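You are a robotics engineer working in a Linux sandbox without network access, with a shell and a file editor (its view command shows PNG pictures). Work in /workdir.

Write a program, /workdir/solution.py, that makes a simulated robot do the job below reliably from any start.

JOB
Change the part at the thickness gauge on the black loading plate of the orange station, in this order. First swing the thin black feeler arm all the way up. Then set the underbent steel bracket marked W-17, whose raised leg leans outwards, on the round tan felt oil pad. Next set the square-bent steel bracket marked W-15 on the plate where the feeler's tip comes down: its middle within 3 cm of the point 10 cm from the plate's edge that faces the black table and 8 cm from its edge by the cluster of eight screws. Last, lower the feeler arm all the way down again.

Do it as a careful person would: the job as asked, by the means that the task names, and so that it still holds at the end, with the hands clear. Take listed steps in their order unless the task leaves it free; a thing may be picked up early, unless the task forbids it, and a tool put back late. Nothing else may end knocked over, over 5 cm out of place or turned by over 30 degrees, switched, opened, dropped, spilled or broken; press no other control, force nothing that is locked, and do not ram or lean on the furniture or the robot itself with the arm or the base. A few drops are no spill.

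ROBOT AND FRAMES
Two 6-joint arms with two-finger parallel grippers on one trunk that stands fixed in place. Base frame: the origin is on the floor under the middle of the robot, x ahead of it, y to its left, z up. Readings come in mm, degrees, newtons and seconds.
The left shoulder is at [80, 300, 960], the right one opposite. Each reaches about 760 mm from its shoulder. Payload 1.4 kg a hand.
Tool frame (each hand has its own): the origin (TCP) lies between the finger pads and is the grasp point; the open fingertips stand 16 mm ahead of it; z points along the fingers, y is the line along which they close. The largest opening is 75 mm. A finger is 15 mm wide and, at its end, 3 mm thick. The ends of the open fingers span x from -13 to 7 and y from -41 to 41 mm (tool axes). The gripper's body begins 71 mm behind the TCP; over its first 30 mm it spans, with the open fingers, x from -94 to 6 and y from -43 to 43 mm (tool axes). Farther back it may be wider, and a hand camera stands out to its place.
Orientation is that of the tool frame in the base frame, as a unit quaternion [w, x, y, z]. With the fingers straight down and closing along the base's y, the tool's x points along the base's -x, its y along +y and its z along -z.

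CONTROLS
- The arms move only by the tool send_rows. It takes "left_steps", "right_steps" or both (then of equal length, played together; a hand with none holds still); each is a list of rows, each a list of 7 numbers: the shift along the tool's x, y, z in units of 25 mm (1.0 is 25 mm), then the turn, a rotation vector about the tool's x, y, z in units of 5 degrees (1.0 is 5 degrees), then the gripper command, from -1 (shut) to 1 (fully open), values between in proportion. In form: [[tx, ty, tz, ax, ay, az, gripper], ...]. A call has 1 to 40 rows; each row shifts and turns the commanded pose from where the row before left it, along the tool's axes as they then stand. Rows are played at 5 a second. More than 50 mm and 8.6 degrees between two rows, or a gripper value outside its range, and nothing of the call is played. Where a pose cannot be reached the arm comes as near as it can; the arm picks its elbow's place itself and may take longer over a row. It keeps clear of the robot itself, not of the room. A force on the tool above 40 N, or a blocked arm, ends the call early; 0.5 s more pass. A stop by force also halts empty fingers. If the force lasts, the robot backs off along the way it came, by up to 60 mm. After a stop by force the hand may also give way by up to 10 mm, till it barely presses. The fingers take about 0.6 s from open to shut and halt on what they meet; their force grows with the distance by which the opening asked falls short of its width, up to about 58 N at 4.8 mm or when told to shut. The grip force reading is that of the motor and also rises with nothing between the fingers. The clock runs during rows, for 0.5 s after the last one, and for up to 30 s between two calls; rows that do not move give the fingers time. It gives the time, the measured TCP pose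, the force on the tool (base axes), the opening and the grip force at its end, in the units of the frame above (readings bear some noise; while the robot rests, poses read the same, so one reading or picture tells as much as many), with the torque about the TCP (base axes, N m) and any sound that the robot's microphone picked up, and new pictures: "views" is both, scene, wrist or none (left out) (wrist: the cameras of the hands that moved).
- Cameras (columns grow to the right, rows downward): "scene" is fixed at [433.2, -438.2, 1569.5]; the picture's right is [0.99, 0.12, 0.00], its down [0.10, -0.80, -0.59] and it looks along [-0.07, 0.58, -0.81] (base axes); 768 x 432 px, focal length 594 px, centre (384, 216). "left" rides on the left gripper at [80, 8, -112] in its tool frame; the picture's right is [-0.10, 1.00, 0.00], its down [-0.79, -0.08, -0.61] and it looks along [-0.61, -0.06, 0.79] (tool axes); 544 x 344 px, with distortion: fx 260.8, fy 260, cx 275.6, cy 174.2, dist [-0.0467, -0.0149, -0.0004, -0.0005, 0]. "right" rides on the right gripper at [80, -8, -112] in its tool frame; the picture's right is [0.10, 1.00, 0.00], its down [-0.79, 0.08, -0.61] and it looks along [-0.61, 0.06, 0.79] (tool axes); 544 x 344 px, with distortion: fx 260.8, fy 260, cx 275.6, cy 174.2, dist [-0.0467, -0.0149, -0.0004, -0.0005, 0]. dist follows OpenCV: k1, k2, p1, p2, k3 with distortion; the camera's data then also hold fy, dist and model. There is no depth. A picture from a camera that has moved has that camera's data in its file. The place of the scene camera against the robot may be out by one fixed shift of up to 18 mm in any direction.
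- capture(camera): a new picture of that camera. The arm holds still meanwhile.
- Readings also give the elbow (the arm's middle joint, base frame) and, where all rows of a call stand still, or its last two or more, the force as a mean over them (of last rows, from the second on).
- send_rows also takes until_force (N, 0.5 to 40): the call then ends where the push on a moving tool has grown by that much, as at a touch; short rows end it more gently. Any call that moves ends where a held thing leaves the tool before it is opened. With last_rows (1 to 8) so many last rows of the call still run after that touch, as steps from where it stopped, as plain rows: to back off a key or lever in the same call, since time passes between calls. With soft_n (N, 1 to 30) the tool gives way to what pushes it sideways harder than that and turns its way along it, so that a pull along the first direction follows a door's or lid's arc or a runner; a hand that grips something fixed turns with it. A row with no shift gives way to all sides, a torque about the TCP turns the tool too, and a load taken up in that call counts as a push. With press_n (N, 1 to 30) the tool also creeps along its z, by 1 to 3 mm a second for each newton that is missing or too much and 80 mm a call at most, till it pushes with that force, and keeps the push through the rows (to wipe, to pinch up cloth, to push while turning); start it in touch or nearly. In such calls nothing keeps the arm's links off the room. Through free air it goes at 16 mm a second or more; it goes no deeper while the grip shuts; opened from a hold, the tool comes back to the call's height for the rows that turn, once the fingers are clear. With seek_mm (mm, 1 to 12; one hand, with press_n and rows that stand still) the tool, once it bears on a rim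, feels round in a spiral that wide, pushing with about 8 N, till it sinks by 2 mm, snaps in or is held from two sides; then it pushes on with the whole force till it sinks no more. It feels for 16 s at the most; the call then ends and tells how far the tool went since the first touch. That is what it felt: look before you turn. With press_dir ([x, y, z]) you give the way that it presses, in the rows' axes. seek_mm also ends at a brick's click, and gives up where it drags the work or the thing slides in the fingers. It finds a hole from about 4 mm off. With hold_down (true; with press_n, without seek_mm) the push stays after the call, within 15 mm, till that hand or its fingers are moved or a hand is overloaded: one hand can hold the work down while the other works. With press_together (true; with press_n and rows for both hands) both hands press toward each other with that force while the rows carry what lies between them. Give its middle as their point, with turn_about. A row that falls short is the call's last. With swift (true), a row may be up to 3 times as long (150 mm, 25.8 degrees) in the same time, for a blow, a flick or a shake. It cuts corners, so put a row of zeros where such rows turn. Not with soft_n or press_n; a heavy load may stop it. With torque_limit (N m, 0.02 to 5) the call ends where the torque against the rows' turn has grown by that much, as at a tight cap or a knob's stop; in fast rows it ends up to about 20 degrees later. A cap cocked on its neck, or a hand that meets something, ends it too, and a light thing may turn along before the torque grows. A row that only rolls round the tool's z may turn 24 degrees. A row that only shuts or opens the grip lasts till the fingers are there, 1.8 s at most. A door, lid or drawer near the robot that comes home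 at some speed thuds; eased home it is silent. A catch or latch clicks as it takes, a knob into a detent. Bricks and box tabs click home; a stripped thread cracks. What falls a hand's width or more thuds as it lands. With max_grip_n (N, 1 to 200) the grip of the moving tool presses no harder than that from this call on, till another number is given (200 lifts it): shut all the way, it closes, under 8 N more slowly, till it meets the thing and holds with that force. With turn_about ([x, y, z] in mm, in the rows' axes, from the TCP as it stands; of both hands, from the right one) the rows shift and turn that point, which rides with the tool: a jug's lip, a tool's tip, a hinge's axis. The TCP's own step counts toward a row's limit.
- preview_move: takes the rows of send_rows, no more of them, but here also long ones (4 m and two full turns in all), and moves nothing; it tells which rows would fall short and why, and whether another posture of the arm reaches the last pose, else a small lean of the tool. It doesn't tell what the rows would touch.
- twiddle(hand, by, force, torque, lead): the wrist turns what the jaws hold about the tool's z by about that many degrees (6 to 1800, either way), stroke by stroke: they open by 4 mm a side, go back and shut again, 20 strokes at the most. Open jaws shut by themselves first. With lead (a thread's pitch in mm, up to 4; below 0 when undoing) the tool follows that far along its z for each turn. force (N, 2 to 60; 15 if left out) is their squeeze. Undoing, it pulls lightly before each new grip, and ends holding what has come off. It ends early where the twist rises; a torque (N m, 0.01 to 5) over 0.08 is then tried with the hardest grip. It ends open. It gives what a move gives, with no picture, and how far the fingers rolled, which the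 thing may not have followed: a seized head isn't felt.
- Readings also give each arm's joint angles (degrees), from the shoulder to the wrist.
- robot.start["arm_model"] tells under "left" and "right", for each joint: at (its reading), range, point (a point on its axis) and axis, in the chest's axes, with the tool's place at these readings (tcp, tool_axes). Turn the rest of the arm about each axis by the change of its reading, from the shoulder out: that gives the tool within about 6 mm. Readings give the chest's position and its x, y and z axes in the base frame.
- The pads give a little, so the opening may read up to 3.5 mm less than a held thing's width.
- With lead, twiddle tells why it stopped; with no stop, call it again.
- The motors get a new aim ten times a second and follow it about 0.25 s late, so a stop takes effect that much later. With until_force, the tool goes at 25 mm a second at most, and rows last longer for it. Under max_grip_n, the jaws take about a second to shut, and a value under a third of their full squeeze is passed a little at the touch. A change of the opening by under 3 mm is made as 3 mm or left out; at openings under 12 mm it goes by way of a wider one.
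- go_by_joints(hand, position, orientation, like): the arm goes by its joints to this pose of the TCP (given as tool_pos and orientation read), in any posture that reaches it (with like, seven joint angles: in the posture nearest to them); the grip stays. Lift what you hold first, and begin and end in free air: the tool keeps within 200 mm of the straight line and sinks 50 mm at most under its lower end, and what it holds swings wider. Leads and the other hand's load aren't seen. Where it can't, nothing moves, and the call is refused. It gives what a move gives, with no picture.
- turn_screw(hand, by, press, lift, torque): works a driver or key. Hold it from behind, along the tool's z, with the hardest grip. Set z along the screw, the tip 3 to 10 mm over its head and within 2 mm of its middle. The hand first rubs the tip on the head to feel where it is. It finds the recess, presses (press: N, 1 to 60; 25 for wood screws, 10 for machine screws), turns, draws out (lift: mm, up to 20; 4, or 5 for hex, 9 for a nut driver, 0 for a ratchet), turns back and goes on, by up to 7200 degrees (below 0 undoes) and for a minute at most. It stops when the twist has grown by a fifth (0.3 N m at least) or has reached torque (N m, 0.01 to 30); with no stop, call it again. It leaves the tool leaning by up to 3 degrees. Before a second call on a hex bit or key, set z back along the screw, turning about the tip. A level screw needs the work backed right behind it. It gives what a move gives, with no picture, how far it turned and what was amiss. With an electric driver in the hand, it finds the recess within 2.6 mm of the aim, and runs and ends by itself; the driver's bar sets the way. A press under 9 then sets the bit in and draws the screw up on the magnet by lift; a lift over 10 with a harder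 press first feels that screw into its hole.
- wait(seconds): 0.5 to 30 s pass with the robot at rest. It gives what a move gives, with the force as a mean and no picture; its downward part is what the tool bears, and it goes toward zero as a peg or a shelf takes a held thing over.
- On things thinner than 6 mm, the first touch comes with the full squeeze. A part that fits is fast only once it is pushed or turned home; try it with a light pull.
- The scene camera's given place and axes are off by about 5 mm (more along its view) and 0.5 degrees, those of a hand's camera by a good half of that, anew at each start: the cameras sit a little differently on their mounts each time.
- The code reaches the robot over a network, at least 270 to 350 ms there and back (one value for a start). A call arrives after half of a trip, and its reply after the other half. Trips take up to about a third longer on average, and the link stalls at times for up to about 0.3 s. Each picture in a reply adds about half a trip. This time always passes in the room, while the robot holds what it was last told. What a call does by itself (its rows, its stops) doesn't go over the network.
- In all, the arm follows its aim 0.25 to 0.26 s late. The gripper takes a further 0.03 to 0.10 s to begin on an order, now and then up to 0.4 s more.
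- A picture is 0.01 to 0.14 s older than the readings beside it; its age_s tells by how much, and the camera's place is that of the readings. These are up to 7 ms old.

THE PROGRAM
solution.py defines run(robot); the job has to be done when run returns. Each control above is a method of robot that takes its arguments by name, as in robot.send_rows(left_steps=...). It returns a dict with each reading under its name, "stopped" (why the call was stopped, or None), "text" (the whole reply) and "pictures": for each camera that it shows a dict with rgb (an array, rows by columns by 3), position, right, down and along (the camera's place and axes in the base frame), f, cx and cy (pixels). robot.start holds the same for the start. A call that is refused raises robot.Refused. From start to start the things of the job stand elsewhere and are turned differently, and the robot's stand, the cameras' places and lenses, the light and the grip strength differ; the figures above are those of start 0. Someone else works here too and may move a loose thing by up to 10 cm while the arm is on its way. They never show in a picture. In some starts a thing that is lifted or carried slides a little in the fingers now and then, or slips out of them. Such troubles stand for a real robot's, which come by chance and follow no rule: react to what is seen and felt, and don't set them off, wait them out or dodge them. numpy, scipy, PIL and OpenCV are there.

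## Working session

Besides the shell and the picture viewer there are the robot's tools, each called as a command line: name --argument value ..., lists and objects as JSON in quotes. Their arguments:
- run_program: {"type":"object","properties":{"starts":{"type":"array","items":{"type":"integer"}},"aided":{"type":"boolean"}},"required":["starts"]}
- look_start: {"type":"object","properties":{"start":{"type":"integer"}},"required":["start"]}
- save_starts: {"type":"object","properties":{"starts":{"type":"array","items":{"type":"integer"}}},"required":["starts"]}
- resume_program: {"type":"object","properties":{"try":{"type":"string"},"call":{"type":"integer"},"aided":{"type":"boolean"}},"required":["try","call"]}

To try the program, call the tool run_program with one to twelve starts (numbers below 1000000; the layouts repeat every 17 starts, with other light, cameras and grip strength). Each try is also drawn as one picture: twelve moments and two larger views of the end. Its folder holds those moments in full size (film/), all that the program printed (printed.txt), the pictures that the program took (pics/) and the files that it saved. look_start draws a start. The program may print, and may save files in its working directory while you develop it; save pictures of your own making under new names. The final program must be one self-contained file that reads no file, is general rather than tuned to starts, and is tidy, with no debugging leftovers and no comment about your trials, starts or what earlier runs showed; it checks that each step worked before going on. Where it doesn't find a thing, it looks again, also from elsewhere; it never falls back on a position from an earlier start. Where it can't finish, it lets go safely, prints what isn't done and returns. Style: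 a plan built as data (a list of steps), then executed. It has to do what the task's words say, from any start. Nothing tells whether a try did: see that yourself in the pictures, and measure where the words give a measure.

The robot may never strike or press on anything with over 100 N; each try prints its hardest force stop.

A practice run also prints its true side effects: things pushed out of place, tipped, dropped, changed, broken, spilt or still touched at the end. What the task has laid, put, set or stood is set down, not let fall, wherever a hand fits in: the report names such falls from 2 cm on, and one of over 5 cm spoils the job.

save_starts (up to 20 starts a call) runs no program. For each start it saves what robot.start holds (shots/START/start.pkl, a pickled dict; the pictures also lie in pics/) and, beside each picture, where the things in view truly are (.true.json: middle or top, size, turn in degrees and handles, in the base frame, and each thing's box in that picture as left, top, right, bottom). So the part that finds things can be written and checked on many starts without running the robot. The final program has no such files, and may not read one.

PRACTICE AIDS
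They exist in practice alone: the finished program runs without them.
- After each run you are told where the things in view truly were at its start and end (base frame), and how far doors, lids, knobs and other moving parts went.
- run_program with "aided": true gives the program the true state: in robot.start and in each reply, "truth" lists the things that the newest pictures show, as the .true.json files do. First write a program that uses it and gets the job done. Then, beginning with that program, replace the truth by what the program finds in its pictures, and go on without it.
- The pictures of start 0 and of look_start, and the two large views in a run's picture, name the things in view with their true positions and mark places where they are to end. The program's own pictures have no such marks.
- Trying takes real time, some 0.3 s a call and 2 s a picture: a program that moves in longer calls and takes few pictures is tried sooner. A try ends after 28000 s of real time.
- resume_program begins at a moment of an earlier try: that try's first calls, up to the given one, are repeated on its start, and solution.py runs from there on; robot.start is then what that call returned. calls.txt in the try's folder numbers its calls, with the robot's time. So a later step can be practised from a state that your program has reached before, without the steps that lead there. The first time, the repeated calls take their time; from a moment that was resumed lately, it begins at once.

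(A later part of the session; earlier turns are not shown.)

```bash
cd /workdir/dev && cat p2_see.py
```

```text
# ---------------------------------------------------------------- seeing

class View:
    """A picture.  Its camera's pose is `read` in the base frame and `pose` in the plate frame."""

    def __init__(self, picture):
        self.rgb = np.asarray(picture["rgb"], np.float32)
        self.read = self.pose = frame(picture["down"], picture["along"], picture["position"])
        self.focal = np.array([picture["f"], picture.get("fy", picture["f"])], float)
        self.centre = np.array([picture["cx"], picture["cy"]], float) - 0.5
        self.lens = np.array(picture.get("dist", np.zeros(5)), float)
        self.smooth = cv2.GaussianBlur(self.rgb, (0, 0), 0.7)
        self.light = np.log(self.smooth.mean(2) + 12)
        self.depth = np.full(self.light.shape, 1e4, np.float32)
        self.tones = {"steel": np.zeros_like(self.light)}
        self.edge_maps = {}
        self.exact = True

    def pixels(self, local):
        """Where points given in the camera's frame show in the picture."""
        depth = np.maximum(local[..., 2], 1e-2)
        x, y = np.clip(local[..., 0] / depth, -9, 9), np.clip(local[..., 1] / depth, -9, 9)
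        k1, k2, p1, p2, k3 = self.lens.tolist()
        (fx, fy), (cx, cy) = self.focal.tolist(), self.centre.tolist()
        r2 = np.minimum(x * x + y * y, 2.2)
        gain = 1 + r2 * (k1 + r2 * (k2 + r2 * k3)) + 2 * (p1 * y + p2 * x)
        return np.stack([(x * gain + p2 * r2) * fx + cx, (y * gain + p1 * r2) * fy + cy], -1)

    def project(self, points, camera=None):
        return self.pixels(apply(inv(self.pose if camera is None else camera), points))

    @staticmethod
    def sample(image, pixels):
        return cv2.remap(image, np.asarray(pixels, np.float32), None, cv2.INTER_LINEAR)

    def rings(self, low, high, z=0.0, step=1.0, least=0.55):
        """Places at height z that look like a screw head: a bright ring round a dark socket."""
        x, y = np.meshgrid(np.arange(low[0], high[0], step), np.arange(low[1], high[1], step))
        pixels = self.project(np.stack([x, y, np.full_like(x, z)], -1))
        reach = int(11 / step)
        radius = np.hypot(*np.mgrid[-reach:reach + 1, -reach:reach + 1]) * step
        ring = cv2.GaussianBlur(np.float32((radius > 3) & (radius < 8)), (0, 0), 1.1 / step)
        flat = self.sample(self.rgb.min(2), pixels)
        score = np.pad(cv2.matchTemplate(flat, ring, cv2.TM_CCOEFF_NORMED), reach)
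        head = np.uint8(radius < 8.5)
        whole = cv2.erode(self.sample(np.ones_like(self.light), pixels), head) > 0.9
        i, j = np.nonzero((score == cv2.dilate(score, head)) & (score > least) & whole)

        def summit(a, b, c):
            return step * np.clip((a - c) / np.minimum(2 * (a - 2 * b + c), -1e-6), -1, 1)

        found = np.c_[x[i, j] + summit(score[i, j - 1], score[i, j], score[i, j + 1]),
                      y[i, j] + summit(score[i - 1, j], score[i, j], score[i + 1, j]),
                      np.full(len(i), z)]
        return found[np.argsort(-score[i, j])[:45]]

    def register(self, guess, about, mm, degrees):
        """Sets the camera's pose from the screws, near a guess.  Gives how many of them fit."""
        spread = np.repeat([mm, degrees], 3)

        def camera(x):
            return shift(x[:3]) @ turn(x[3:], about) @ guess

        def solve(screws, seen, x):
            def misfit(x):
                return np.r_[(self.project(screws, camera(x)) - seen).ravel() / 0.4, x / spread]
            return least_squares(misfit, x, method="lm").x

        def tighten(x, seen, tolerances):
            for tolerance in tolerances:
                gaps = norm(self.project(SCREWS, camera(x))[:, None] - seen, axis=2)
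                fit = gaps.min(1) < tolerance
                x = solve(SCREWS[fit], seen[gaps.argmin(1)[fit]], x)
            gaps = norm(self.project(SCREWS, camera(x))[:, None] - seen, axis=2).min(1)
            merit = np.maximum(1 - (gaps / 2) ** 2, 0).sum() - 0.1 * dot(x / spread, x / spread)
            return merit, int(np.sum(gaps < 1.3)), x

        self.pose = guess
        found = self.rings((-120, 40), (240, 400))
        seen = self.project(found)
        fits = [tighten(solve(SCREWS[i], seen[j], np.zeros(6)), seen, (5, 2.5))
                for i, j in match_screws(found, degrees=15, mm=70, scale=0.2)]
        if not fits:
            return 0
        x = max(fits, key=lambda fit: fit[0])[2]
        self.pose = camera(x)
        found = self.rings((-75, 90), (185, 345), step=0.7, least=0.65)
        _, count, x = tighten(x, self.project(found) if len(found) > 3 else seen, (3, 1.3))
        self.pose = camera(x)
        return count

    def cover(self, shapes, depth_of):
        """Draws convex shapes, given in the camera's frame, into the depth picture."""
        depths = np.full_like(self.depth, 1e4)
        for shape in sorted(shapes, key=lambda shape: -depth_of(shape[:, 2])):
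            if shape[:, 2].min() > 10:
                outline = cv2.convexHull(np.int32(self.pixels(shape).round()))
                cv2.fillConvexPoly(depths, outline, float(depth_of(shape[:, 2])))
        self.depth = np.minimum(self.depth, depths)

    def corners(self, solids):
        return [apply(inv(self.pose) @ T, grid(*zip(-half, half))) for T, half, _ in solids]

    def behind(self, solids):
        """The same view, with what these solids hide left out as well."""
        view = copy.copy(self)
        view.cover(self.corners(solids), np.min)
        return view

    def prepare(self, balls):
        """Notes what the tower and the robot's balls hide, and what has the tone of steel or felt."""
        discs = [apply(frame(Y, middle, middle), circle(0, radius + 2, 10))
                 for middle, radius in zip(apply(inv(self.pose), balls[:, :3]), balls[:, 3])
                 if middle[2] > radius + 25]
        self.cover(discs + self.corners(TOWER), np.mean)
        bare = self.project(grid(range(-55, 176, 6), range(106, 335, 6), [0]))[None]
        levels = self.sample(self.light, bare)[self.sample(self.depth, bare) > 9e3]
        black = np.percentile(levels if len(levels) > 20 else self.light, 40)
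        hue, strength, _ = cv2.split(cv2.cvtColor(self.smooth / 255, cv2.COLOR_RGB2HSV))
        bright = ramp(self.light - black, 0.25, 0.6)
        felt = bright * ramp(hue, 22, 30) * ramp(hue, 75, 62) * ramp(strength, 0.2, 0.3)
        self.tones = {"steel": np.float32(bright - felt), "felt": np.float32(bright + felt) / 2}

    def edges(self, blur):
        """Blurred edges of the picture, as cosine and sine of twice their direction."""
        blur = round(float(np.clip(blur, 0.9, 8)) * 3) / 3
        if blur not in self.edge_maps:
            gx, gy = [cv2.Sobel(self.light, cv2.CV_32F, i, 1 - i) / 8 for i in (1, 0)]
            thin = cv2.Canny(np.int16(gx * 1e3), np.int16(gy * 1e3), 22, 40, L2gradient=True) > 0
            size = np.hypot(gx, gy) + 1e-6
            weight = thin * ramp(size, 0, 0.09) * 2.5 * blur / size ** 2
            doubled = np.dstack([(gy * gy - gx * gx) * weight, -2 * gx * gy * weight])
            self.edge_maps[blur] = cv2.GaussianBlur(np.float32(doubled), (0, 0), blur)
        return self.edge_maps[blur]

    def rate(self, look, poses, blur):
        """For each pose of a thing: the evidence for it, and the most that there could be."""
        local = np.float32(inv(self.pose) @ poses)
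        count = len(look.edges)
        points = np.float32(np.r_[look.edges, look.spots])
        ahead = apply(local, points)
        pixels = self.pixels(ahead)
        shown = (self.sample(self.depth, pixels) > ahead[..., 2]) & (ahead[..., 2] > 20)
        eye = place_of(inv(local))
        for T, half, _ in look.screens:
            a, b = [np.float32(apply(inv(T), p)) for p in (points, eye[:, None])]
            part = a[:, 2] / (a[:, 2] - b[..., 2] + 1e-6)
            inside = [abs(a[:, k] + part * (b[..., k] - a[:, k])) < half[k] for k in (0, 1)]
            shown &= ~((abs(a[:, 2]) > 2) & (part > 0) & (part < 1) & inside[0] & inside[1])
        way = self.pixels(apply(local, np.float32(look.edges + look.tangents))) - pixels[:, :count]
        dx, dy = way[..., 0], way[..., 1]
        scale = self.focal[0] / max(float(np.median(norm(place_of(local), axis=-1))), 80)
        seen = self.sample(self.edges(blur * scale), pixels[:, :count])
        fit = (seen[..., 0] * (dx * dx - dy * dy) + seen[..., 1] * 2 * dx * dy)
        fit = np.clip(fit / (dx * dx + dy * dy + 1e-6), -0.1, 1.2) - 0.25
        tone = (self.sample(self.tones[look.tone], pixels)[:, count:] - 0.5) * look.weights
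        best = np.r_[np.full(count, 0.75), abs(look.weights) / 2]
        return np.array([dot(np.c_[fit, tone], shown), shown @ best])


def match_screws(found, degrees, mm, scale):
    """The best few ways of pairing found rings with the plate's screws, as index arrays."""
    a, b = [np.complex64(p[:, 0] + 1j * p[:, 1]) for p in (SCREWS, found)]
    i, j = np.nonzero(abs(abs(a[:, None] - a) - 60) < 42)
    k, m = np.nonzero(np.triu(abs(abs(b[:, None] - b) - 62) < 46))
    ratio = (b[m] - b[k]) / (a[j] - a[i])[:, None]
    p, q = np.nonzero((abs(abs(ratio) - 1) < scale) & (abs(np.angle(ratio, deg=True)) <= degrees)
                      & (abs(b[k] - a[i][:, None]) < mm))
    if not len(p):
        return []
    gaps = abs(((a - a[i[p], None]) * ratio[p, q, None] + b[k[q], None])[..., None] - b)
    near, partner = gaps.min(2), gaps.argmin(2)
    ways = []
    for h in np.argsort(-np.maximum(1 - (near / 7) ** 2, 0).sum(1))[:400]:
        pairs = {(screw, partner[h, screw]) for screw in np.flatnonzero(near[h] < 7)}
        if len(ways) < 6 and all(len(pairs & way) < max(2, len(pairs) / 2) for way in ways):
            ways.append(pairs)
    return [np.array(sorted(way)).T for way in ways]


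def find_plate(view):
    """The number of screws that one picture shows, and the plate frame in the base frame."""
    view.pose = view.read
    found = view.rings((100, -750), (950, 750), PLATE_HEIGHT, least=0.65)
    results = [(0, None)]
    for i, j in match_screws(found, degrees=180, mm=np.inf, scale=0.08)[:3]:
        a, b = SCREWS[i] - SCREWS[i].mean(0), found[j] - found[j].mean(0)
        yaw = np.degrees(np.arctan2(np.cross(a, b)[:, 2].sum(), np.sum(a * b)))
        plate = shift(found[j].mean(0)) @ turn(yaw * Z) @ shift(-SCREWS[i].mean(0))
        guess = inv(plate) @ view.read
        results.append((view.register(guess, place_of(guess), 15, 1.5), plate))
    return max(results, key=lambda result: result[0])


class Sighting(namedtuple("Sighting", "pose evidence possible")):
    @property
    def quality(self):
        return self.evidence / (self.possible + 8)


def rate(views, look, poses, blur):
    return np.concatenate([sum(view.rate(look, poses[i:i + 2000], blur) for view in views)
                           for i in range(0, len(poses), 2000)], 1)


def refine(views, look, pose_of, spread, blurs=(2.5, 1.8, 1.2, 1.2, 1.0, 1.0, 1.0)):
    """The best fit among the poses pose_of(x), for x within about `spread` of zero."""
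    spread = np.array(spread, float)
    dice = np.random.default_rng(0)
    middle, scatter = np.zeros(len(spread)), np.eye(len(spread))
    for blur in blurs:
        tries = np.r_[[middle], dice.multivariate_normal(middle, scatter, 90 * len(spread))]
        merit = rate(views, look, pose_of(tries * spread), blur)[0] - 0.2 * dot(tries, tries)
        best = tries[np.argsort(-merit)[:6 * len(spread)]]
        middle, scatter = best.mean(0), 1.5 * np.atleast_2d(np.cov(best.T)) + 0.1 * scatter
    found = pose_of(middle[None] * spread)
    return Sighting(found[0], *rate(views, look, found, 1.2)[:, 0])


def sliding(T):
    """Poses near T on the same level, by x, y and yaw."""
    return lambda x: shift(x * (1, 1, 0)) @ turn(x * Z, place_of(T)) @ T


def tumbling(T):
    return lambda x: shift(x[:, :3]) @ turn(x[:, 3:], place_of(T)) @ T


def search(views, name, rest=np.eye(4), places=grid(range(-72, 193, 4), range(88, 353, 4), [0]), keep=4):
    """The likeliest poses of a thing that lies as `rest` says, at any of these places."""
    look = LOOKS[name]
    patch = apply(rest, look.spots[look.weights == 1]).mean(0)
    probes = (places + patch)[:, None] + circle(0, 9, 6)[1:]
    tone = shown = 0
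    for view in views:
        pixels = view.project(probes)
        free = view.sample(view.depth, pixels) > 9e3
        tone, shown = tone + dot(view.sample(view.tones[look.tone], pixels), free), shown + free.sum(1)
    places = places[np.argsort(-tone / (shown + 3))[:600]]
    yaws = np.arange(0, 360, 360 if name == "pad" else 9)
    poses = shift(places)[:, None] @ turn(np.outer(yaws, Z)) @ shift(-patch * (1, 1, 0)) @ rest
    poses = poses.reshape(-1, 4, 4)
    merit = rate(views, look, poses, 2.5)[0]
    marks = apply(poses, [20 * Y, -20 * Y])
    sightings = []
    for _ in range(keep):
        best = merit.argmax()
        sightings.append(refine(views, look, sliding(poses[best]), (2.5, 2.5, 4)))
        merit[norm(marks - marks[best], axis=-1).max(1) < 22] = -np.inf
    return sorted(sightings, key=lambda sighting: -sighting.evidence)
```

```bash
cd /workdir/dev && cat p3_kin.py p4_arm.py
```

```text
# ---------------------------------------------------------------- the arms

class Linkage:
    """Kinematics of one arm in the base frame: swing, three pitches, wrist yaw and roll."""

    def __init__(self, model, chest):
        moving = [0, 1, 3, 4, 5, 6]
        at, limits, points, axes = [np.array(model[key], float)[moving]
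                                    for key in ("at", "range", "point", "axis")]
        tool = frame(*model["tool_axes"][1:], model["tcp"])
        wrist = points[4] + axes[4] * dot(points[5] - points[4], axes[4])
        self.root = np.array([*points[0, :2], points[1, 2]]) + chest
        self.offset = norm((points[1] - points[0])[:2])
        self.lengths = norm(np.diff([*points[1:4], wrist], axis=0), axis=1)
        self.wrist = apply(inv(tool), [wrist])[0]
        now = self.joints(shift(chest) @ tool)
        nudged = [self.joints(shift(chest) @ turn(axis, point) @ tool) for axis, point in zip(axes, points)]
        sense = np.sign(np.diag(nudged - now))
        self.limits = np.sort(now[:, None] + sense[:, None] * (limits - at[:, None]))
        self.limits[2, 0] = max(self.limits[2, 0], 18)

    def joints(self, tool):
        x, y, z = np.moveaxis(tool[..., :3, :3], -1, 0)
        wrist = place_of(tool @ shift(self.wrist)) - self.root
        out = unit(wrist * (1, 1, 0))
        side = np.cross(Z, out)
        pitch = np.arctan2(dot(z, out), z[..., 2]) % (2 * np.pi)
        a, b, c = self.lengths
        far, high = dot(wrist, out) - self.offset - c * np.sin(pitch), wrist[..., 2] - c * np.cos(pitch)
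        elbow = np.arccos(np.clip((far ** 2 + high ** 2 - a * a - b * b) / (2 * a * b), -1, 1))
        shoulder = np.arctan2(far, high) - np.arctan2(b * np.sin(elbow), a + b * np.cos(elbow))
        hinge = np.cross(side, z)
        return np.degrees(np.stack(
            [np.arctan2(out[..., 1], out[..., 0]), shoulder, elbow, pitch - shoulder - elbow,
             np.arcsin(np.clip(dot(z, side), -1, 1)), np.arctan2(-dot(y, hinge), dot(x, hinge))], -1))

    def links(self, joints):
        """Frames at the elbow, at the wrist's pitch joint, at its yaw joint, and the tool."""
        swing, shoulder, elbow, pitch, yaw, roll = np.moveaxis(joints, -1, 0)[..., None]
        a, b, c = self.lengths
        upper = shift(self.root) @ turn(swing * Z) @ shift(self.offset * X) @ turn(shoulder * Y)
        fore = upper @ shift(a * Z) @ turn(elbow * Y)
        hand = fore @ shift(b * Z) @ turn(pitch * Y)
        return fore, hand, hand @ shift(c * Z) @ turn(-yaw * X) @ turn(roll * Z) @ shift(-self.wrist)

    def tool(self, joints):
        return self.links(joints)[-1]

    def margin(self, joints):
        """Degrees left to the nearest end of a joint's range."""
        return np.minimum(joints - self.limits[:, 0], self.limits[:, 1] - joints).min(-1)


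def risk(room):
    """How likely this much room is too little."""
    return np.exp(np.minimum(-np.asarray(room) / 4, 5))


class Arm:
    """Moves a hand's true place, rather than its read place, along poses in the plate frame."""

    FRICTION = np.array([0.25, 0.7, 0.45, 0.35, 0.3, 0.28])     # degrees by which each joint trails

    def __init__(self, robot, side):
        self.robot, self.side = robot, side
        self.linkage = Linkage(robot.start["arm_model"][side], robot.start["chest position"])
        self.plate = np.eye(4)          # the plate frame in the base frame
        self.error = np.eye(4)          # turn and shift of the true tool against the read one
        self.note(robot.start)
        self.camera = inv(self.read) @ View(robot.start["pictures"][side]).read
        self.opening = WIDE_OPEN
        self.home = self.touching = None
        self.aim_at(self.read)

    def note(self, reply):
        w, x, y, z = reply[self.side + "_orientation"]
        self.read = pose(Rotation.from_quat([x, y, z, w]).as_matrix(), reply[self.side + "_tool_pos"])
        self.width, self.squeeze = reply[self.side + "_width"], reply[self.side + "_finger_force"]
        self.angles = reply[self.side + "_joint angles"]

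    def aim_at(self, command):
        self.sent, self.aim, self.lead = command, self.linkage.joints(command), np.zeros(6)

    @property
    def tool(self):
        read = inv(self.plate) @ self.read
        return pose(self.error[:3, :3] @ read[:3, :3], place_of(read) + place_of(self.error))

    def correct(self, tool):
        """Takes note of where the tool truly is."""
        read = inv(self.plate) @ self.read
        self.error = pose(tool[:3, :3] @ read[:3, :3].T, place_of(tool) - place_of(read))

    def joints(self, tools):
        read = pose(self.error[:3, :3].T @ tools[..., :3, :3], place_of(tools) - place_of(self.error))
        return self.linkage.joints(self.plate @ read)

    def balls(self, tools, opening):
        """Hand, wrist and forearm at these poses, as balls."""
        fore, wrist, _ = self.linkage.links(self.linkage.joints(self.plate @ tools))
        parts = [(tools, hand_balls(self.side, round(opening))),
                 (inv(self.plate) @ wrist, WRIST_BALLS), (inv(self.plate) @ fore, FOREARM_BALLS)]
        return (np.concatenate([apply(T, balls[:, :3]) for T, balls in parts], -2),
                np.concatenate([balls[:, 3] for _, balls in parts]))

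    def danger(self, tools, opening, solids, target=()):
        """Risk at each pose of falling short or of hitting something; plate and target may be near."""
        total = risk(2 * self.linkage.margin(self.joints(tools)))
        able = total < 1
        total[~able] += 100
        if able.any():
            middles, radii = self.balls(tools[able], opening)
            for group, slack in ((solids, 0), (PLATE, 7 - radii / 4), (target, 7)):
                total[able] += risk((distance(group, middles) - radii + slack).min(-1))
        return total

    def send(self, commands, rest=1, **options):
        """Plays these commanded poses (base frame), then stands still for some rows."""
        commands = np.array([self.sent, *commands, *[commands[-1]] * rest])
        steps = inv(commands[:-1]) @ commands[1:]
        grip = np.full(len(steps), 2 * self.opening / WIDE_OPEN - 1)
        rows = np.c_[place_of(steps) / 25, turn_of(steps) / 5, grip].tolist()
        for first in range(0, len(rows), 40):
            reply = self.robot.send_rows(**{self.side + "_steps": rows[first:first + 40]}, **options)
            self.note(reply)
            if reply["stopped"]:
                self.aim_at(self.read)
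                raise Trouble(f"the {self.side} hand was stopped: {reply['stopped']}")
        self.sent = commands[-1]

    def move(self, poses, mm=6.0, within=None):
        """Goes through these poses by `mm` a row, ahead of the joints' friction."""
        joints = self.joints(through([self.tool, *poses], mm, min(mm / 2, 6))[1:])
        joints = np.clip(joints, *self.linkage.limits.T)
        leads = []
        for aim in joints:
            self.lead = np.clip(self.lead + 2 * (aim - self.aim), -self.FRICTION, self.FRICTION)
            self.aim = aim
            leads.append(self.lead)
        self.send(through([self.sent, *self.linkage.tool(joints + leads)], 45, 8)[1:])
        for _ in range(3 if within else 0):
            miss = place_of(self.linkage.tool(self.aim)) - place_of(self.read)
            if norm(miss) > 14:
                raise Trouble(f"the {self.side} hand is held back by {norm(miss):.0f} mm")
            if norm(miss) < within:
                break
            self.send([shift(miss) @ self.sent])

    def set_fingers(self, opening, **options):
        self.opening = opening
        self.send([self.sent], rest=2, **options)
```

```bash
cd /workdir/dev && cat p5_plan.py
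```

```text
# ---------------------------------------------------------------- choosing grips and paths

Hold = namedtuple("Hold", "arm tool grip opening risk")     # grip: the tool in the held thing's frame
Way = namedtuple("Way", "poses risk")
Move = namedtuple("Move", "hold goal risk")
HOPELESS = 2.0      # a risk that is not taken
HOVER = 17.0        # how high a bracket is carried


def solids_of(where, *but):
    """The station and the things where they are, but for the named ones."""
    return SURROUNDS + TOWER + [solid for name, T in where.items() if name not in but
                                for solid in put(T, SOLIDS[name])]


def way_off(arm, tool, opening, name, where):
    """Where open fingers best draw back to from a thing, and so where they best come from."""
    slants = np.radians(np.arange(-75, 76, 15))
    ways = np.c_[np.sin(slants), 0 * slants, -np.cos(slants)] @ tool[:3, :3].T
    ways = np.concatenate([length * np.r_[ways, unit(ways + 0.3 * Z)] for length in (42, 58)])
    paths = shift(ways[:, None] * np.linspace(0.2, 1, 5)[:, None]) @ tool
    risks = arm.danger(paths, opening, solids_of(where, name, arm.side), put(where[name], SOLIDS[name]))
    risks = risks.max(1) + arm.danger(paths[:, -1], opening, solids_of(where, arm.side)) / 3
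    risks += 0.0004 * (58 - ways[:, 2])
    return Way(paths[risks.argmin(), -1:], risks.min())


def route(arm, start, end, opening, solids, load=None):
    """A way between two poses of the tool: as low and as straight as there is room for."""
    def danger(path):
        return (arm.danger(path, opening, solids)
                + (0 if load is None else risk(clearance(solids + PLATE, path, load)))).max()

    least = danger(np.array([start, end]))
    middles = [shift((place_of(end) - place_of(start)) / 2) @ start @ turn(turn_of(inv(start) @ end) / 2),
               inv(arm.plate) @ arm.linkage.tool((arm.joints(start) + arm.joints(end)) / 2)]
    price = 0.0001 if load is None else 0.0006
    detours = [(price * (rise + norm(aside) / 2 + 20 * kind), rise, shift(aside) @ middle)
               for rise in (0, 20, 45, 80, 130) for aside in [0 * X, *circle(0, 50, 6)[1:]]
               for kind, middle in enumerate(middles)]
    best = Way([end], np.inf)
    for cost, rise, middle in sorted(detours, key=lambda detour: detour[0]):
        if cost + least > 0.9 * best.risk:
            break
        level = min(start[2, 3], end[2, 3]) + rise
        poses = [shift(max(level - T[2, 3], 0) * Z) @ T for T in (start, middle, end)] + [end]
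        total = cost + danger(through([start, *poses], 14, 6))
        best = Way(poses, total) if total < best.risk else best
    return best


def visit_risk(arm, tool, opening, name, where):
    """Risk on the empty hand's way between its home and a hold on a thing."""
    off = way_off(arm, tool, opening, name, where)
    return off.risk + route(arm, off.poses[0], arm.home, opening, solids_of(where, arm.side)).risk


def feeler_move(arms, where, angle):
    """The best hold on the feeler's bar for swinging it to this angle."""
    along, roll, pitch, flip = grid((150, 170, 188), range(-60, 61, 15), range(-70, 71, 10), (0, 180)).T
    spots = np.c_[0 * along, along, np.interp(along, *FEELER_LINE.T[1:])]
    grips = (shift(spots) @ turn(np.outer(roll, Y)) @ turn(np.outer(pitch, X)) @ frame(X, -Z, 0 * X)
             @ turn(np.outer(flip, Z)) @ shift(4 * X))
    arc = feeler_pose(np.linspace(turn_of(where["feeler"])[0], angle, 5))
    costs = 0.03 * (roll / 45) ** 2 + 0.01 * (pitch / 45) ** 2
    costs += risk(clearance(FEELER_KNOB + FEELER_TIP, grips, hand_balls("left", 10)) + 6)
    moves = []
    for arm in arms:
        risks = costs + risk(clearance(FEELER_BAR, grips, hand_balls(arm.side, 36)) + 7)
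        risks += arm.danger(arc @ grips[:, None], 36, solids_of(where, "feeler", arm.side)).max(1)
        for i in np.argsort(risks)[:6]:
            moves.append(Move(Hold(arm, arc[0] @ grips[i], grips[i], 36, risks[i]), arc[-1], risks[i]))
    best = Move(None, None, np.inf)
    for hold, goal, total in sorted(moves, key=lambda move: move.risk):
        if total < min(best.risk, HOPELESS):
            total += sum(visit_risk(hold.arm, T @ hold.grip, 36, "feeler", {**where, "feeler": T})
                         for T in arc[[0, -1]]) / 2
            best = Move(hold, goal, total) if total < best.risk else best
    return best


def pinches(name, flip, x):
    """Grips on the two faces of the raised leg, for rows x of five numbers between -1 and 1.

    The fingers may come askew by a turn, which the bracket then follows as they close.
    Gives grips, turns, openings and costs.
    """
    slant, along, depth, twist, lean = (x * (72, 20, 5, 45, 18) + (0, 0, 14, 0, 0)).T
    _, bend, top = PROFILES[name]
    up = unit(top - bend)
    across = np.cross(up, X)
    grips = (shift(top - np.outer(depth, up) + np.outer(along, X)) @ turn(np.outer(slant, across))
             @ frame(flip * across, -up, 0 * X) @ shift(-FINGER_PAD))
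    openings = 24 + 8 * np.round((0.6 * abs(twist) + 0.4 * abs(lean)) / 8)
    costs = (x - (0, 0, 1, 0, 0)) ** 2 @ (0, 0.04, 0.012, 0.1, 0.1)
    return grips, np.outer(twist, Z) + np.outer(lean, X), openings, costs


def spans(name, flip, x):
    """Likewise, grips across the bracket's width, on the two side edges of the raised leg."""
    slant, farther, depth, twist, lean = (x * (72, 5, 7, 18, 10) + (0, 5, 17, 0, 0)).T
    _, bend, top = PROFILES[name]
    grips = (shift(top - np.outer(depth, unit(top - bend))) @ turn(np.outer(twist, unit(top - bend)))
             @ turn(np.outer(slant, X)) @ frame(flip * X, -Z, 0 * X) @ shift(np.outer(farther, Z) - FINGER_PAD))
    costs = 0.02 + (x - (0, 1, 1, 0, 0)) ** 2 @ (0, 0.008, 0.008, 0.08, 0.05)
    return grips, np.outer(lean, Y), np.full(len(x), WIDE_OPEN), costs


def bracket_holds(arms, where, name, rounds=3):
    """Good ways of taking a bracket where it lies: the best for each arm, kind of grip and slant."""
    dice, holds = np.random.default_rng(0), []
    for arm, kind, flip in itertools.product(arms, (pinches, spans), (1, -1)):
        solids, target = solids_of(where, name, arm.side), put(where[name], SOLIDS[name])
        x = dice.uniform(-1, 1, (500, 5))
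        for scatter in 0.4 * 0.6 ** np.arange(rounds):
            grips, skews, openings, risks = kind(name, flip, x)
            tools = where[name] @ turn(skews, place_of(grips)) @ grips
            risks += 0.1 * ramp(180 - tilt_of(tools), 30, 80) ** 2
            for opening in set(openings):
                risks[openings == opening] += arm.danger(tools[openings == opening], opening, solids, target)
            fair = risks < 10
            risks[fair] += risk(clearance(solids, tools[fair] @ inv(grips[fair]), bracket_balls(name)) + 12)
            order = np.flatnonzero(fair)[np.argsort(risks[fair])]
            best = order[np.unique(np.floor(x[order, :2] * (6, 0.9)), axis=0, return_index=True)[1]]
            if not len(best):
                break
            x = np.r_[x[best], np.clip(dice.normal(np.repeat(x[best], 20, 0), scatter), -1, 0.999)]
        holds += [Hold(arm, tools[i], grips[i], openings[i], risks[i]) for i in best if risks[i] < HOPELESS]
    return holds


def release_opening(hold):
    return WIDE_OPEN if hold.opening == WIDE_OPEN else 22.0


def carry(hold, name, start, goal, where):
    """The tool's way with a bracket, from a pose of the bracket to just above its goal."""
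    level = max(start[2, 3], goal[2, 3] + HOVER)
    ends = [shift((level - T[2, 3]) * Z) @ T @ hold.grip for T in (start, goal)]
    load = np.c_[apply(inv(hold.grip), bracket_balls(name)[:, :3]), bracket_balls(name)[:, 3]]
    way = route(hold.arm, *ends, release_opening(hold) - 15, solids_of(where, name, hold.arm.side), load)
    return Way([ends[0], *way.poses], way.risk)


def risk_table(holds, where, name, goals, costs):
    """The risk at the two ends of a bracket's move, for each hold and each goal."""
    costs = costs + risk(clearance(solids_of(where, name), shift(8 * Z) @ goals, bracket_balls(name)) + 6)
    return np.array([hold.risk + costs + hold.arm.danger(goals @ hold.grip, release_opening(hold),
                                                         solids_of(where, name, hold.arm.side))
                     for hold in holds])


def bracket_move(holds, where, name, goals, costs, later=lambda where: 0.0):
    """The best pair of a hold and a goal, counting the risk that it leaves for the later step."""
    table = risk_table(holds, where, name, goals, costs)
    hunch, left_over, best = table.copy(), {}, Move(None, None, np.inf)
    for _ in range(14 if holds else 0):
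        i, j = np.unravel_index(hunch.argmin(), hunch.shape)
        if table[i, j] > min(best.risk, HOPELESS):
            break
        hold, after = holds[i], {**where, name: goals[j]}
        start = hold.tool @ inv(hold.grip)
        taking = 0.0
        if name in where:
            taking = visit_risk(hold.arm, hold.tool, hold.opening, name, where) / 2
            start = shift(HOVER * Z) @ start
        setting = carry(hold, name, start, goals[j], where).risk
        setting += visit_risk(hold.arm, goals[j] @ hold.grip, release_opening(hold), name, after) / 2
        total = table[i, j] + taking + setting
        if total < best.risk:
            if j not in left_over:
                left_over[j] = min(later(after), HOPELESS)
            total += left_over[j]
            best = Move(hold, goals[j], total) if total < best.risk else best
        hunch[i] += taking + setting / 3
        hunch[:, j] += setting / 3 + left_over.get(j, 0) / 2
        hunch[i, j] = np.inf
    return best


def pad_goals(where):
    yaws = np.arange(0, 360, 15)
    goals = shift(place_of(where["pad"]) + PAD_HEIGHT * Z) @ turn(np.outer(yaws, Z)) @ shift(5 * Y)
    return goals, np.zeros(len(goals))


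def gauge_goals(where):
    """Poses of W-15 near the gauge's spot in which its raised leg is out of the feeler's way."""
    offsets = grid(range(-18, 19, 3), range(-18, 19, 3), [0])
    goals = shift(GAUGE_SPOT + offsets)[:, None] @ turn(np.outer(range(0, 360, 10), Z))
    leg = bracket_balls("W-15")[bracket_balls("W-15")[:, 2] > SHEET]
    costs = risk(clearance(SOLIDS["feeler"], goals, leg)) + risk(28 - norm(offsets, axis=1))[:, None]
    fair = np.flatnonzero(costs.min(0) < 0.3)
    return goals[costs.argmin(0)[fair], fair], costs.min(0)[fair]


def outlooks(arm, distances, height):
    """Poses all round the plate from which a hand's camera sees it past the fingers."""
    bearing, far = grid(range(0, 360, 10), distances).T
    tilt = np.degrees(np.arctan2(far, height)) - 21
    return (shift(PLATE_MIDDLE) @ turn(np.outer(bearing, Z)) @ shift(height * Z - np.outer(far, X))
            @ turn(-np.outer(tilt, Y)) @ frame(Y, -Z, 0 * X) @ shift(-place_of(arm.camera)))


def home_of(arm, other, scene):
    """Where a hand watches the plate, out of the way of the other arm and of the scene camera."""
    tools = outlooks(arm, (300, 350, 400, 480, 560), 320)
    middles, radii = arm.balls(tools, WIDE_OPEN)
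    rays = middles - place_of(scene)
    shadows = middles - rays * (middles[..., 2] / np.minimum(rays[..., 2], -1))[..., None]
    in_sight = (distance(PLATE, shadows) - 1.5 * radii).min(1)
    shoulder = apply(inv(arm.plate), [other.linkage.root])[0]
    lane = np.linspace(shoulder, PLATE_MIDDLE, 12)
    in_lane = (norm((middles[:, :, None] - lane)[..., :2], axis=-1).min(-1) - radii).min(1)
    joints = arm.joints(tools)
    costs = (arm.danger(tools, WIDE_OPEN, TOWER) + risk(arm.linkage.margin(joints))
             + risk((distance(TOWER, middles) - radii).min(1) / 3)
             + ramp(in_sight, 40, -80) + ramp(in_lane, 190, 90)
             + norm(place_of(tools) - PLATE_MIDDLE, axis=1) / 400 + abs(joints[:, 5]) / 300)
    return tools[costs.argmin()]
```

```bash
cd /workdir/dev && cat p6_job.py dbg.py build.sh
```

```text
# ---------------------------------------------------------------- the robot at the station

BRACKETS = ("W-17", "W-15")
SURE = {"feeler": 0.15, "pad": 0.2, "W-17": 0.33, "W-15": 0.33}     # quality of a true sighting


def apart(a, b):
    """About how far a bracket's corners lie apart in two poses."""
    return norm(apply(a, circle(0, 30, 4)) - apply(b, circle(0, 30, 4)), axis=-1).max()


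def feeler_sighting(views):
    angles = np.arange(DOWN - 2, UP + 3)
    best = angles[rate(views, LOOKS["feeler"], feeler_pose(angles), 2.0)[0].argmax()]
    return refine(views, LOOKS["feeler"], lambda x: feeler_pose(best + x[:, 0]), [1])


def bracket_sightings(views, name, pad):
    """Where a bracket may be: on the plate, on the pad, or askew."""
    round_pad = place_of(pad) + grid(range(-44, 45, 4), range(-44, 45, 4), [0])
    level = search(views, name) + search(views, name, shift(PAD_HEIGHT * Z), round_pad, keep=2)
    level.sort(key=lambda seen: -seen.evidence)
    askew = [refine(views, LOOKS[name], tumbling(seen.pose), (3, 3, 5, 8, 8, 4)) for seen in level[:2]]
    return level + [seen._replace(evidence=0.85 * seen.evidence) for seen in askew if tilt_of(seen.pose) > 7]


class Cell:
    """The robot, and what it knows of where things are."""

    def __init__(self, robot):
        self.robot = robot
        self.arms = [Arm(robot, side) for side in SIDES]
        self.scene = None
        self.where = {}

    def view(self, camera):
        return View(self.robot.capture(camera=camera)["pictures"][camera])

    def find_station(self):
        """Finds the plate, and sends the hands to where they watch it."""
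        for arm in self.arms:
            arm.move([shift(130 * Z) @ arm.tool], mm=25)
        views = [View(self.robot.start["pictures"]["scene"])]
        for swing in (15, 15, -50, 0):
            count, plate = max(map(find_plate, views), key=lambda found: found[0])
            if count >= 9:
                break
            for arm in self.arms:
                root = arm.linkage.root
                arm.move([turn(swing * np.sign(root[1]) * Z, root) @ arm.tool], mm=25)
            views = [self.view(camera) for camera in ("scene", *SIDES)]
        else:
            raise Trouble("the loading plate is not to be seen")
        guess = inv(plate) @ views[0].read
        self.scene = views[0].pose if views[0].register(guess, place_of(guess), 15, 1) >= 6 else guess
        for arm in self.arms:
            arm.plate = plate
        for arm, other in zip(self.arms, self.arms[::-1]):
            views = [View(self.robot.start["pictures"][arm.side]), self.view(arm.side)]
            arm.home = self.where[arm.side] = home_of(arm, other, self.scene)
            self.go_home(arm)
            views.append(self.view(arm.side))
            for view in views:
                view.pose = arm.camera
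            fingers = refine(views, LOOKS["fingers"], shift, (2.5, 2.5, 2.5), (2, 1.5, 1, 0.7, 0.5, 0.5))
            arm.camera = inv(fingers.pose) @ arm.camera

    def go_home(self, arm):
        way = route(arm, arm.tool, arm.home, arm.opening, solids_of(self.where, arm.side))
        arm.move(way.poses, mm=20)

    def hand_view(self, arm):
        """A picture from a hand, which also corrects where the hand is taken to be."""
        view, guess = self.view(arm.side), arm.tool @ arm.camera
        doubt = (15, 4) if np.allclose(arm.error, np.eye(4)) else (5, 1.2)
        view.exact = view.register(guess, place_of(arm.tool), *doubt) >= 5
        if view.exact:
            arm.correct(view.pose @ inv(arm.camera))
        else:
            view.pose = guess
        return view

    def look(self):
        """Pictures from all cameras, by name."""
        views = {arm.side: self.hand_view(arm) for arm in self.arms}
        views["scene"] = self.view("scene")
        views["scene"].pose = self.scene
        balls = np.concatenate([np.c_[arm.balls(arm.tool, arm.width)] for arm in self.arms])
        for view in views.values():
            view.prepare(TOWER, balls)
        return views

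    def locate(self, views, brackets=BRACKETS):
        """Sightings of the feeler, the pad and these brackets."""
        views = [view for view in views if view.exact]
        seen = {"feeler": feeler_sighting(views), "pad": search(views, "pad", keep=2)[0]}

        def merit(sightings):
            gaps = [clearance(put(a.pose, SOLIDS[m]), b.pose, bracket_balls(n))
                    for (m, a), (n, b) in itertools.combinations(zip(brackets, sightings), 2)]
            spans = [norm(place_of(a.pose - b.pose)) for a, b in itertools.combinations(sightings, 2)]
            return sum(s.evidence for s in sightings) - 1e3 * any(g < 0 and d < 46 for g, d in zip(gaps, spans))

        choices = [bracket_sightings(views, name, seen["pad"].pose) for name in brackets]
        return {**seen, **dict(zip(brackets, max(itertools.product(*choices), key=merit)))}

    def survey(self):
        """Finds all things, with the hands at home; what is unsure is looked at from nearer by."""
        views = list(self.look().values())
        for arm in [*self.arms, None]:
            seen = self.locate(views)
            unsure = [name for name in seen if seen[name].quality < SURE[name]]
            if not unsure:
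                self.where.update({name: seen[name].pose for name in seen})
                return
            if arm:
                tools = outlooks(arm, (150, 220, 290), 330)
                risks = arm.danger(tools, arm.opening, solids_of(self.where, arm.side))
                tool = tools[np.argmin(risks + norm(place_of(tools) - PLATE_MIDDLE, axis=1) / 500)]
                arm.move([tool], mm=20)
                views += self.look().values()
                self.go_home(arm)
        raise Trouble("not found: " + ", ".join(unsure))

    def moved(self, views):
        """Sharpens where the loose things lie.  Tells whether one is no longer there."""
        views = [view for view in views.values() if view.exact]
        for name in {"pad", *BRACKETS} & set(self.where):
            seen = refine(views, LOOKS[name], sliding(self.where[name]), (1.5, 1.5, 2))
            if seen.evidence < 0.8 * SURE[name] * seen.possible - 3:
                return True
            if seen.quality > SURE[name]:
                self.where[name] = seen.pose
        return False

    def take(self, name, hold, newtons):
        """Goes to a thing and closes the fingers on it."""
        arm, before = hold.arm, self.where[name]
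        arm.opening = hold.opening
        hover = way_off(arm, hold.tool, hold.opening, name, self.where).poses[0]
        way = route(arm, arm.tool, hover, hold.opening, solids_of(self.where, arm.side))
        path = through([arm.tool, *way.poses], 19, 5.8)
        near = np.argmax(norm(place_of(path - hover), axis=1) < 55)
        arm.move(path[1:near + 1], mm=20)
        self.hand_view(arm)
        arm.move(path[near + 1:], mm=12, within=4)
        if self.moved(self.look()):
            raise Trouble("something on the plate has been moved")
        change = self.where[name] @ inv(before)
        arm.touching = name
        arm.move([change @ hover, change @ hold.tool], within=2)
        arm.set_fingers(0, max_grip_n=newtons)

    def let_go(self, arm, opening):
        """Opens the fingers and draws them back from the thing that they are at."""
        arm.set_fingers(opening)
        arm.move(way_off(arm, arm.tool, opening, arm.touching, self.where).poses, mm=8)
        arm.touching = None

    def swing_feeler(self, angle):
        hold, _, danger = feeler_move(self.arms, self.where, angle)
        if danger > HOPELESS:
            raise Trouble("no hand can get at the feeler arm")
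        self.take("feeler", hold, 20)
        if not 5 < hold.arm.width < 24:
            raise Trouble("the fingers missed the feeler arm")
        now = turn_of(self.where["feeler"])[0]
        self.where["feeler"] = feeler_pose(angle)
        hold.arm.move(feeler_pose(np.linspace(now, angle + 2 * np.sign(angle - now), 8)[1:]) @ hold.grip, mm=8)
        self.let_go(hold.arm, hold.opening)

    def in_hand(self, name, hold, views):
        """The hold as it now is, for the bracket may have slid or turned between the fingers."""
        tool, own = hold.arm.tool, views[hold.arm.side]
        seen = refine([view for view in views.values() if view is own or own.exact and view.exact], LOOKS[name],
                      lambda x: tool @ shift(x[:, :3]) @ turn(x[:, 3:]) @ inv(hold.grip),
                      (4, 1, 4, 1.5, 6, 1.5), (3, 2.5, 2, 1.5, 1.2, 1.2, 1, 1, 1))
        if seen.quality < 0.7 * SURE[name]:
            raise Trouble(f"{name} is not in the hand")
        return hold._replace(tool=tool, grip=inv(seen.pose) @ tool, risk=0.0)

    def move_bracket(self, name, goals_of, later):
        move = bracket_move(bracket_holds(self.arms, self.where, name), self.where, name,
                            *goals_of(self.where), later)
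        if move.hold is None:
            raise Trouble(f"no hand can get at {name}")
        hold, goal, arm = move.hold, move.goal, move.hold.arm
        self.take(name, hold, 40)
        del self.where[name]
        arm.move([shift(HOVER * Z) @ arm.tool])
        for _ in range(4):
            views = self.look()
            hold = self.in_hand(name, hold, views)
            if self.moved(views):
                seen = self.locate(views.values(), [other for other in BRACKETS if other != name])
                self.where.update({other: seen[other].pose for other in seen})
                goal = bracket_move([hold], self.where, name, *goals_of(self.where), later).goal
            held = arm.tool @ inv(hold.grip)
            if apart(held, shift(HOVER * Z) @ goal) < 12:
                break
            arm.move(carry(hold, name, held, goal, self.where).poses, mm=10, within=4)
        self.where[name] = goal
        arm.move([shift(height * Z) @ goal @ hold.grip for height in (8, 3)], mm=4, within=2.5)
        arm.move([shift(-3 * Z) @ goal @ hold.grip], mm=3)
        self.let_go(arm, release_opening(hold))


def run(robot):
    cell = Cell(robot)
    cell.find_station()
    cell.survey()
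    arms = cell.arms
    for act in (lambda: cell.swing_feeler(UP),
                lambda: cell.move_bracket("W-17", pad_goals, lambda w: risk_table(bracket_holds(arms, w, "W-15"), w, "W-15", *gauge_goals(w)).min(initial=9)),
                lambda: cell.move_bracket("W-15", gauge_goals, lambda w: feeler_move(arms, w, DOWN).risk),
                lambda: cell.swing_feeler(DOWN)):
        act()
        for arm in arms:
            if apart(arm.tool, arm.home) > 40:
                cell.go_home(arm)
        cell.survey()


# ======== debug wrapper (development only)
import pickle, time, traceback
np.set_printoptions(suppress=True, precision=1, linewidth=200)
_NM = {'underbent steel bracket': 'W-17', 'steel angle bracket': 'W-15', 'felt oil pad': 'pad'}
class _G: truth = {}; B = None; log = []; n = 0; lines = []; cell = None
def _say(*a): _G.lines.append(' '.join(str(x) for x in a))
def _tr(r):
    t = r.get('truth') or []
    for x in (t['things'] if isinstance(t, dict) else t):
        if x['name'] == 'thickness feeler arm':
            ax = unit(np.array(x['axis'], float)); _G.B = frame(np.cross(Z, ax), Z, [*x['pivot'][:2], 800]); _G.truth['feeler'] = x['now']
        elif x['name'] in _NM: _G.truth[_NM[x['name']]] = x
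def _true(name):
    x = _G.truth.get(name)
    if x is None or _G.B is None: return ''
    if name == 'feeler': return f'[true {x}]'
    p = apply(inv(_G.B), [x['centre']])[0]
    return f"[true {p[:2].round()} z{x['foot_top_z'][0]-800:.0f} y{(x['yaw']-yaw_of(_G.B)+180)%360-180:.0f} t{x['tilt']}]"
def _ps(name, T):
    return f'{name} {turn_of(T)[0]:.1f}' if name == 'feeler' else f'{name} {place_of(T).round()} y{yaw_of(T):.0f} t{tilt_of(T):.0f}'
class _Robot:
    def __init__(s, r): s.r = r; s.start = r.start; s.Refused = r.Refused; _tr(r.start)
    def __getattr__(s, k):
        def call(**kw):
            r = getattr(s.r, k)(**kw); _G.n += 1; _tr(r)
            if k != 'capture':
                h = kw.get('hand') or ('left' if 'left_steps' in kw else 'right')
                _say(f"    #{_G.n} {k[:4]} {h[0]} n{len(kw.get(h+'_steps',[]))} t{r['t']} F{r[h+'_contact_force']} w{r[h+'_width']} g{r[h+'_finger_force']}", r['stopped'] or '', *[f'{q}:{v}' for q, v in r.items() if 'sound' in q or 'heard' in q])
            return r
        return call
def _wrap(owner, name, after):
    f = getattr(owner, name) if not isinstance(owner, dict) else owner[name]
    def g(*a, **k):
        r = f(*a, **k); after(r, *a, **k); return r
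    owner.__setitem__(name, g) if isinstance(owner, dict) else setattr(owner, name, g)
_wrap(Arm, 'move', lambda r, s, poses, **k: len(poses) and _say(f'  move {s.side[0]} to {place_of(poses[-1]).round()} miss {place_of(s.tool-poses[-1])} {turn_of(s.tool@inv(poses[-1]))} q{s.aim.round()}', _true(s.touching)))
_wrap(Arm, 'correct', lambda r, s, t: _say(f'  #{_G.n} fix {s.side[0]} n{_G.cnt} {place_of(s.error)} {turn_of(s.error)}'))
def _reg(r, s, *a):
    _G.cnt = r
    if r < 5: _say(f'  #{_G.n} only {r} screws')
_wrap(View, 'register', _reg)
_wrap(Cell, 'locate', lambda r, s, *a, **k: _say(f' #{_G.n} LOCATE', *[f'{_ps(n, x.pose)} q{x.quality:.2f}/{x.possible:.0f} {_true(n)} |' for n, x in r.items()]))
_wrap(Cell, 'moved', lambda r, s, *a: _say('  moved', r))
_wrap(Cell, 'in_hand', lambda r, s, n, h, v: _say('  in hand', _ps(n, r.tool@inv(r.grip)), _true(n), 'slid', place_of(inv(r.grip)@h.grip), turn_of(inv(r.grip)@h.grip), 'q%.2f' % _G.seen.quality))
_wrap(globals(), 'refine', lambda r, *a, **k: setattr(_G, 'seen', r))
_wrap(Cell, 'look', lambda r, s: _G.log.append(dict(n=_G.n, where=dict(s.where), truth=dict(_G.truth), B=_G.B, tools={a.side: (a.tool, a.width, a.camera, a.error, a.read, a.plate) for a in s.arms},
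      views={k: dict(rgb=np.uint8(v.rgb), pose=v.pose, read=v.read, focal=v.focal, centre=v.centre, lens=v.lens, exact=v.exact, depth=np.float16(v.depth)) for k, v in r.items()})))
_take = Cell.take
def _take2(s, name, h, *a):
    _say(f'TAKE {name} {h.arm.side} risk {h.risk:.2f} open {h.opening:.0f} tilt {180-tilt_of(h.tool):.0f} skew {turn_of(inv(s.where[name])@h.tool@inv(h.grip)).round()} at {place_of(h.grip).round()} cpu {time.process_time():.0f}')
    return _take(s, name, h, *a)
Cell.take = _take2
_print = print
def print(*a): _say('PRINT', *a); _print(*a)
_run = run
def run(robot):
    try: _run(_Robot(robot))
    except Exception: print(traceback.format_exc()[-900:])
    _say('cpu %.0f' % time.process_time())
    open('trace.txt', 'w').write('\n'.join(_G.lines).replace('. ', ' ').replace('.]', ']') + '\n')
    pickle.dump(_G.log, open('log.pkl', 'wb'))
cd /workdir/dev; cat p1_base.py p2_see.py p3_kin.py p4_arm.py p5_plan.py p6_job.py $1 > ../solution.py; python3 -c "exec(open('/workdir/solution.py').read())"; wc -l ../solution.py
```

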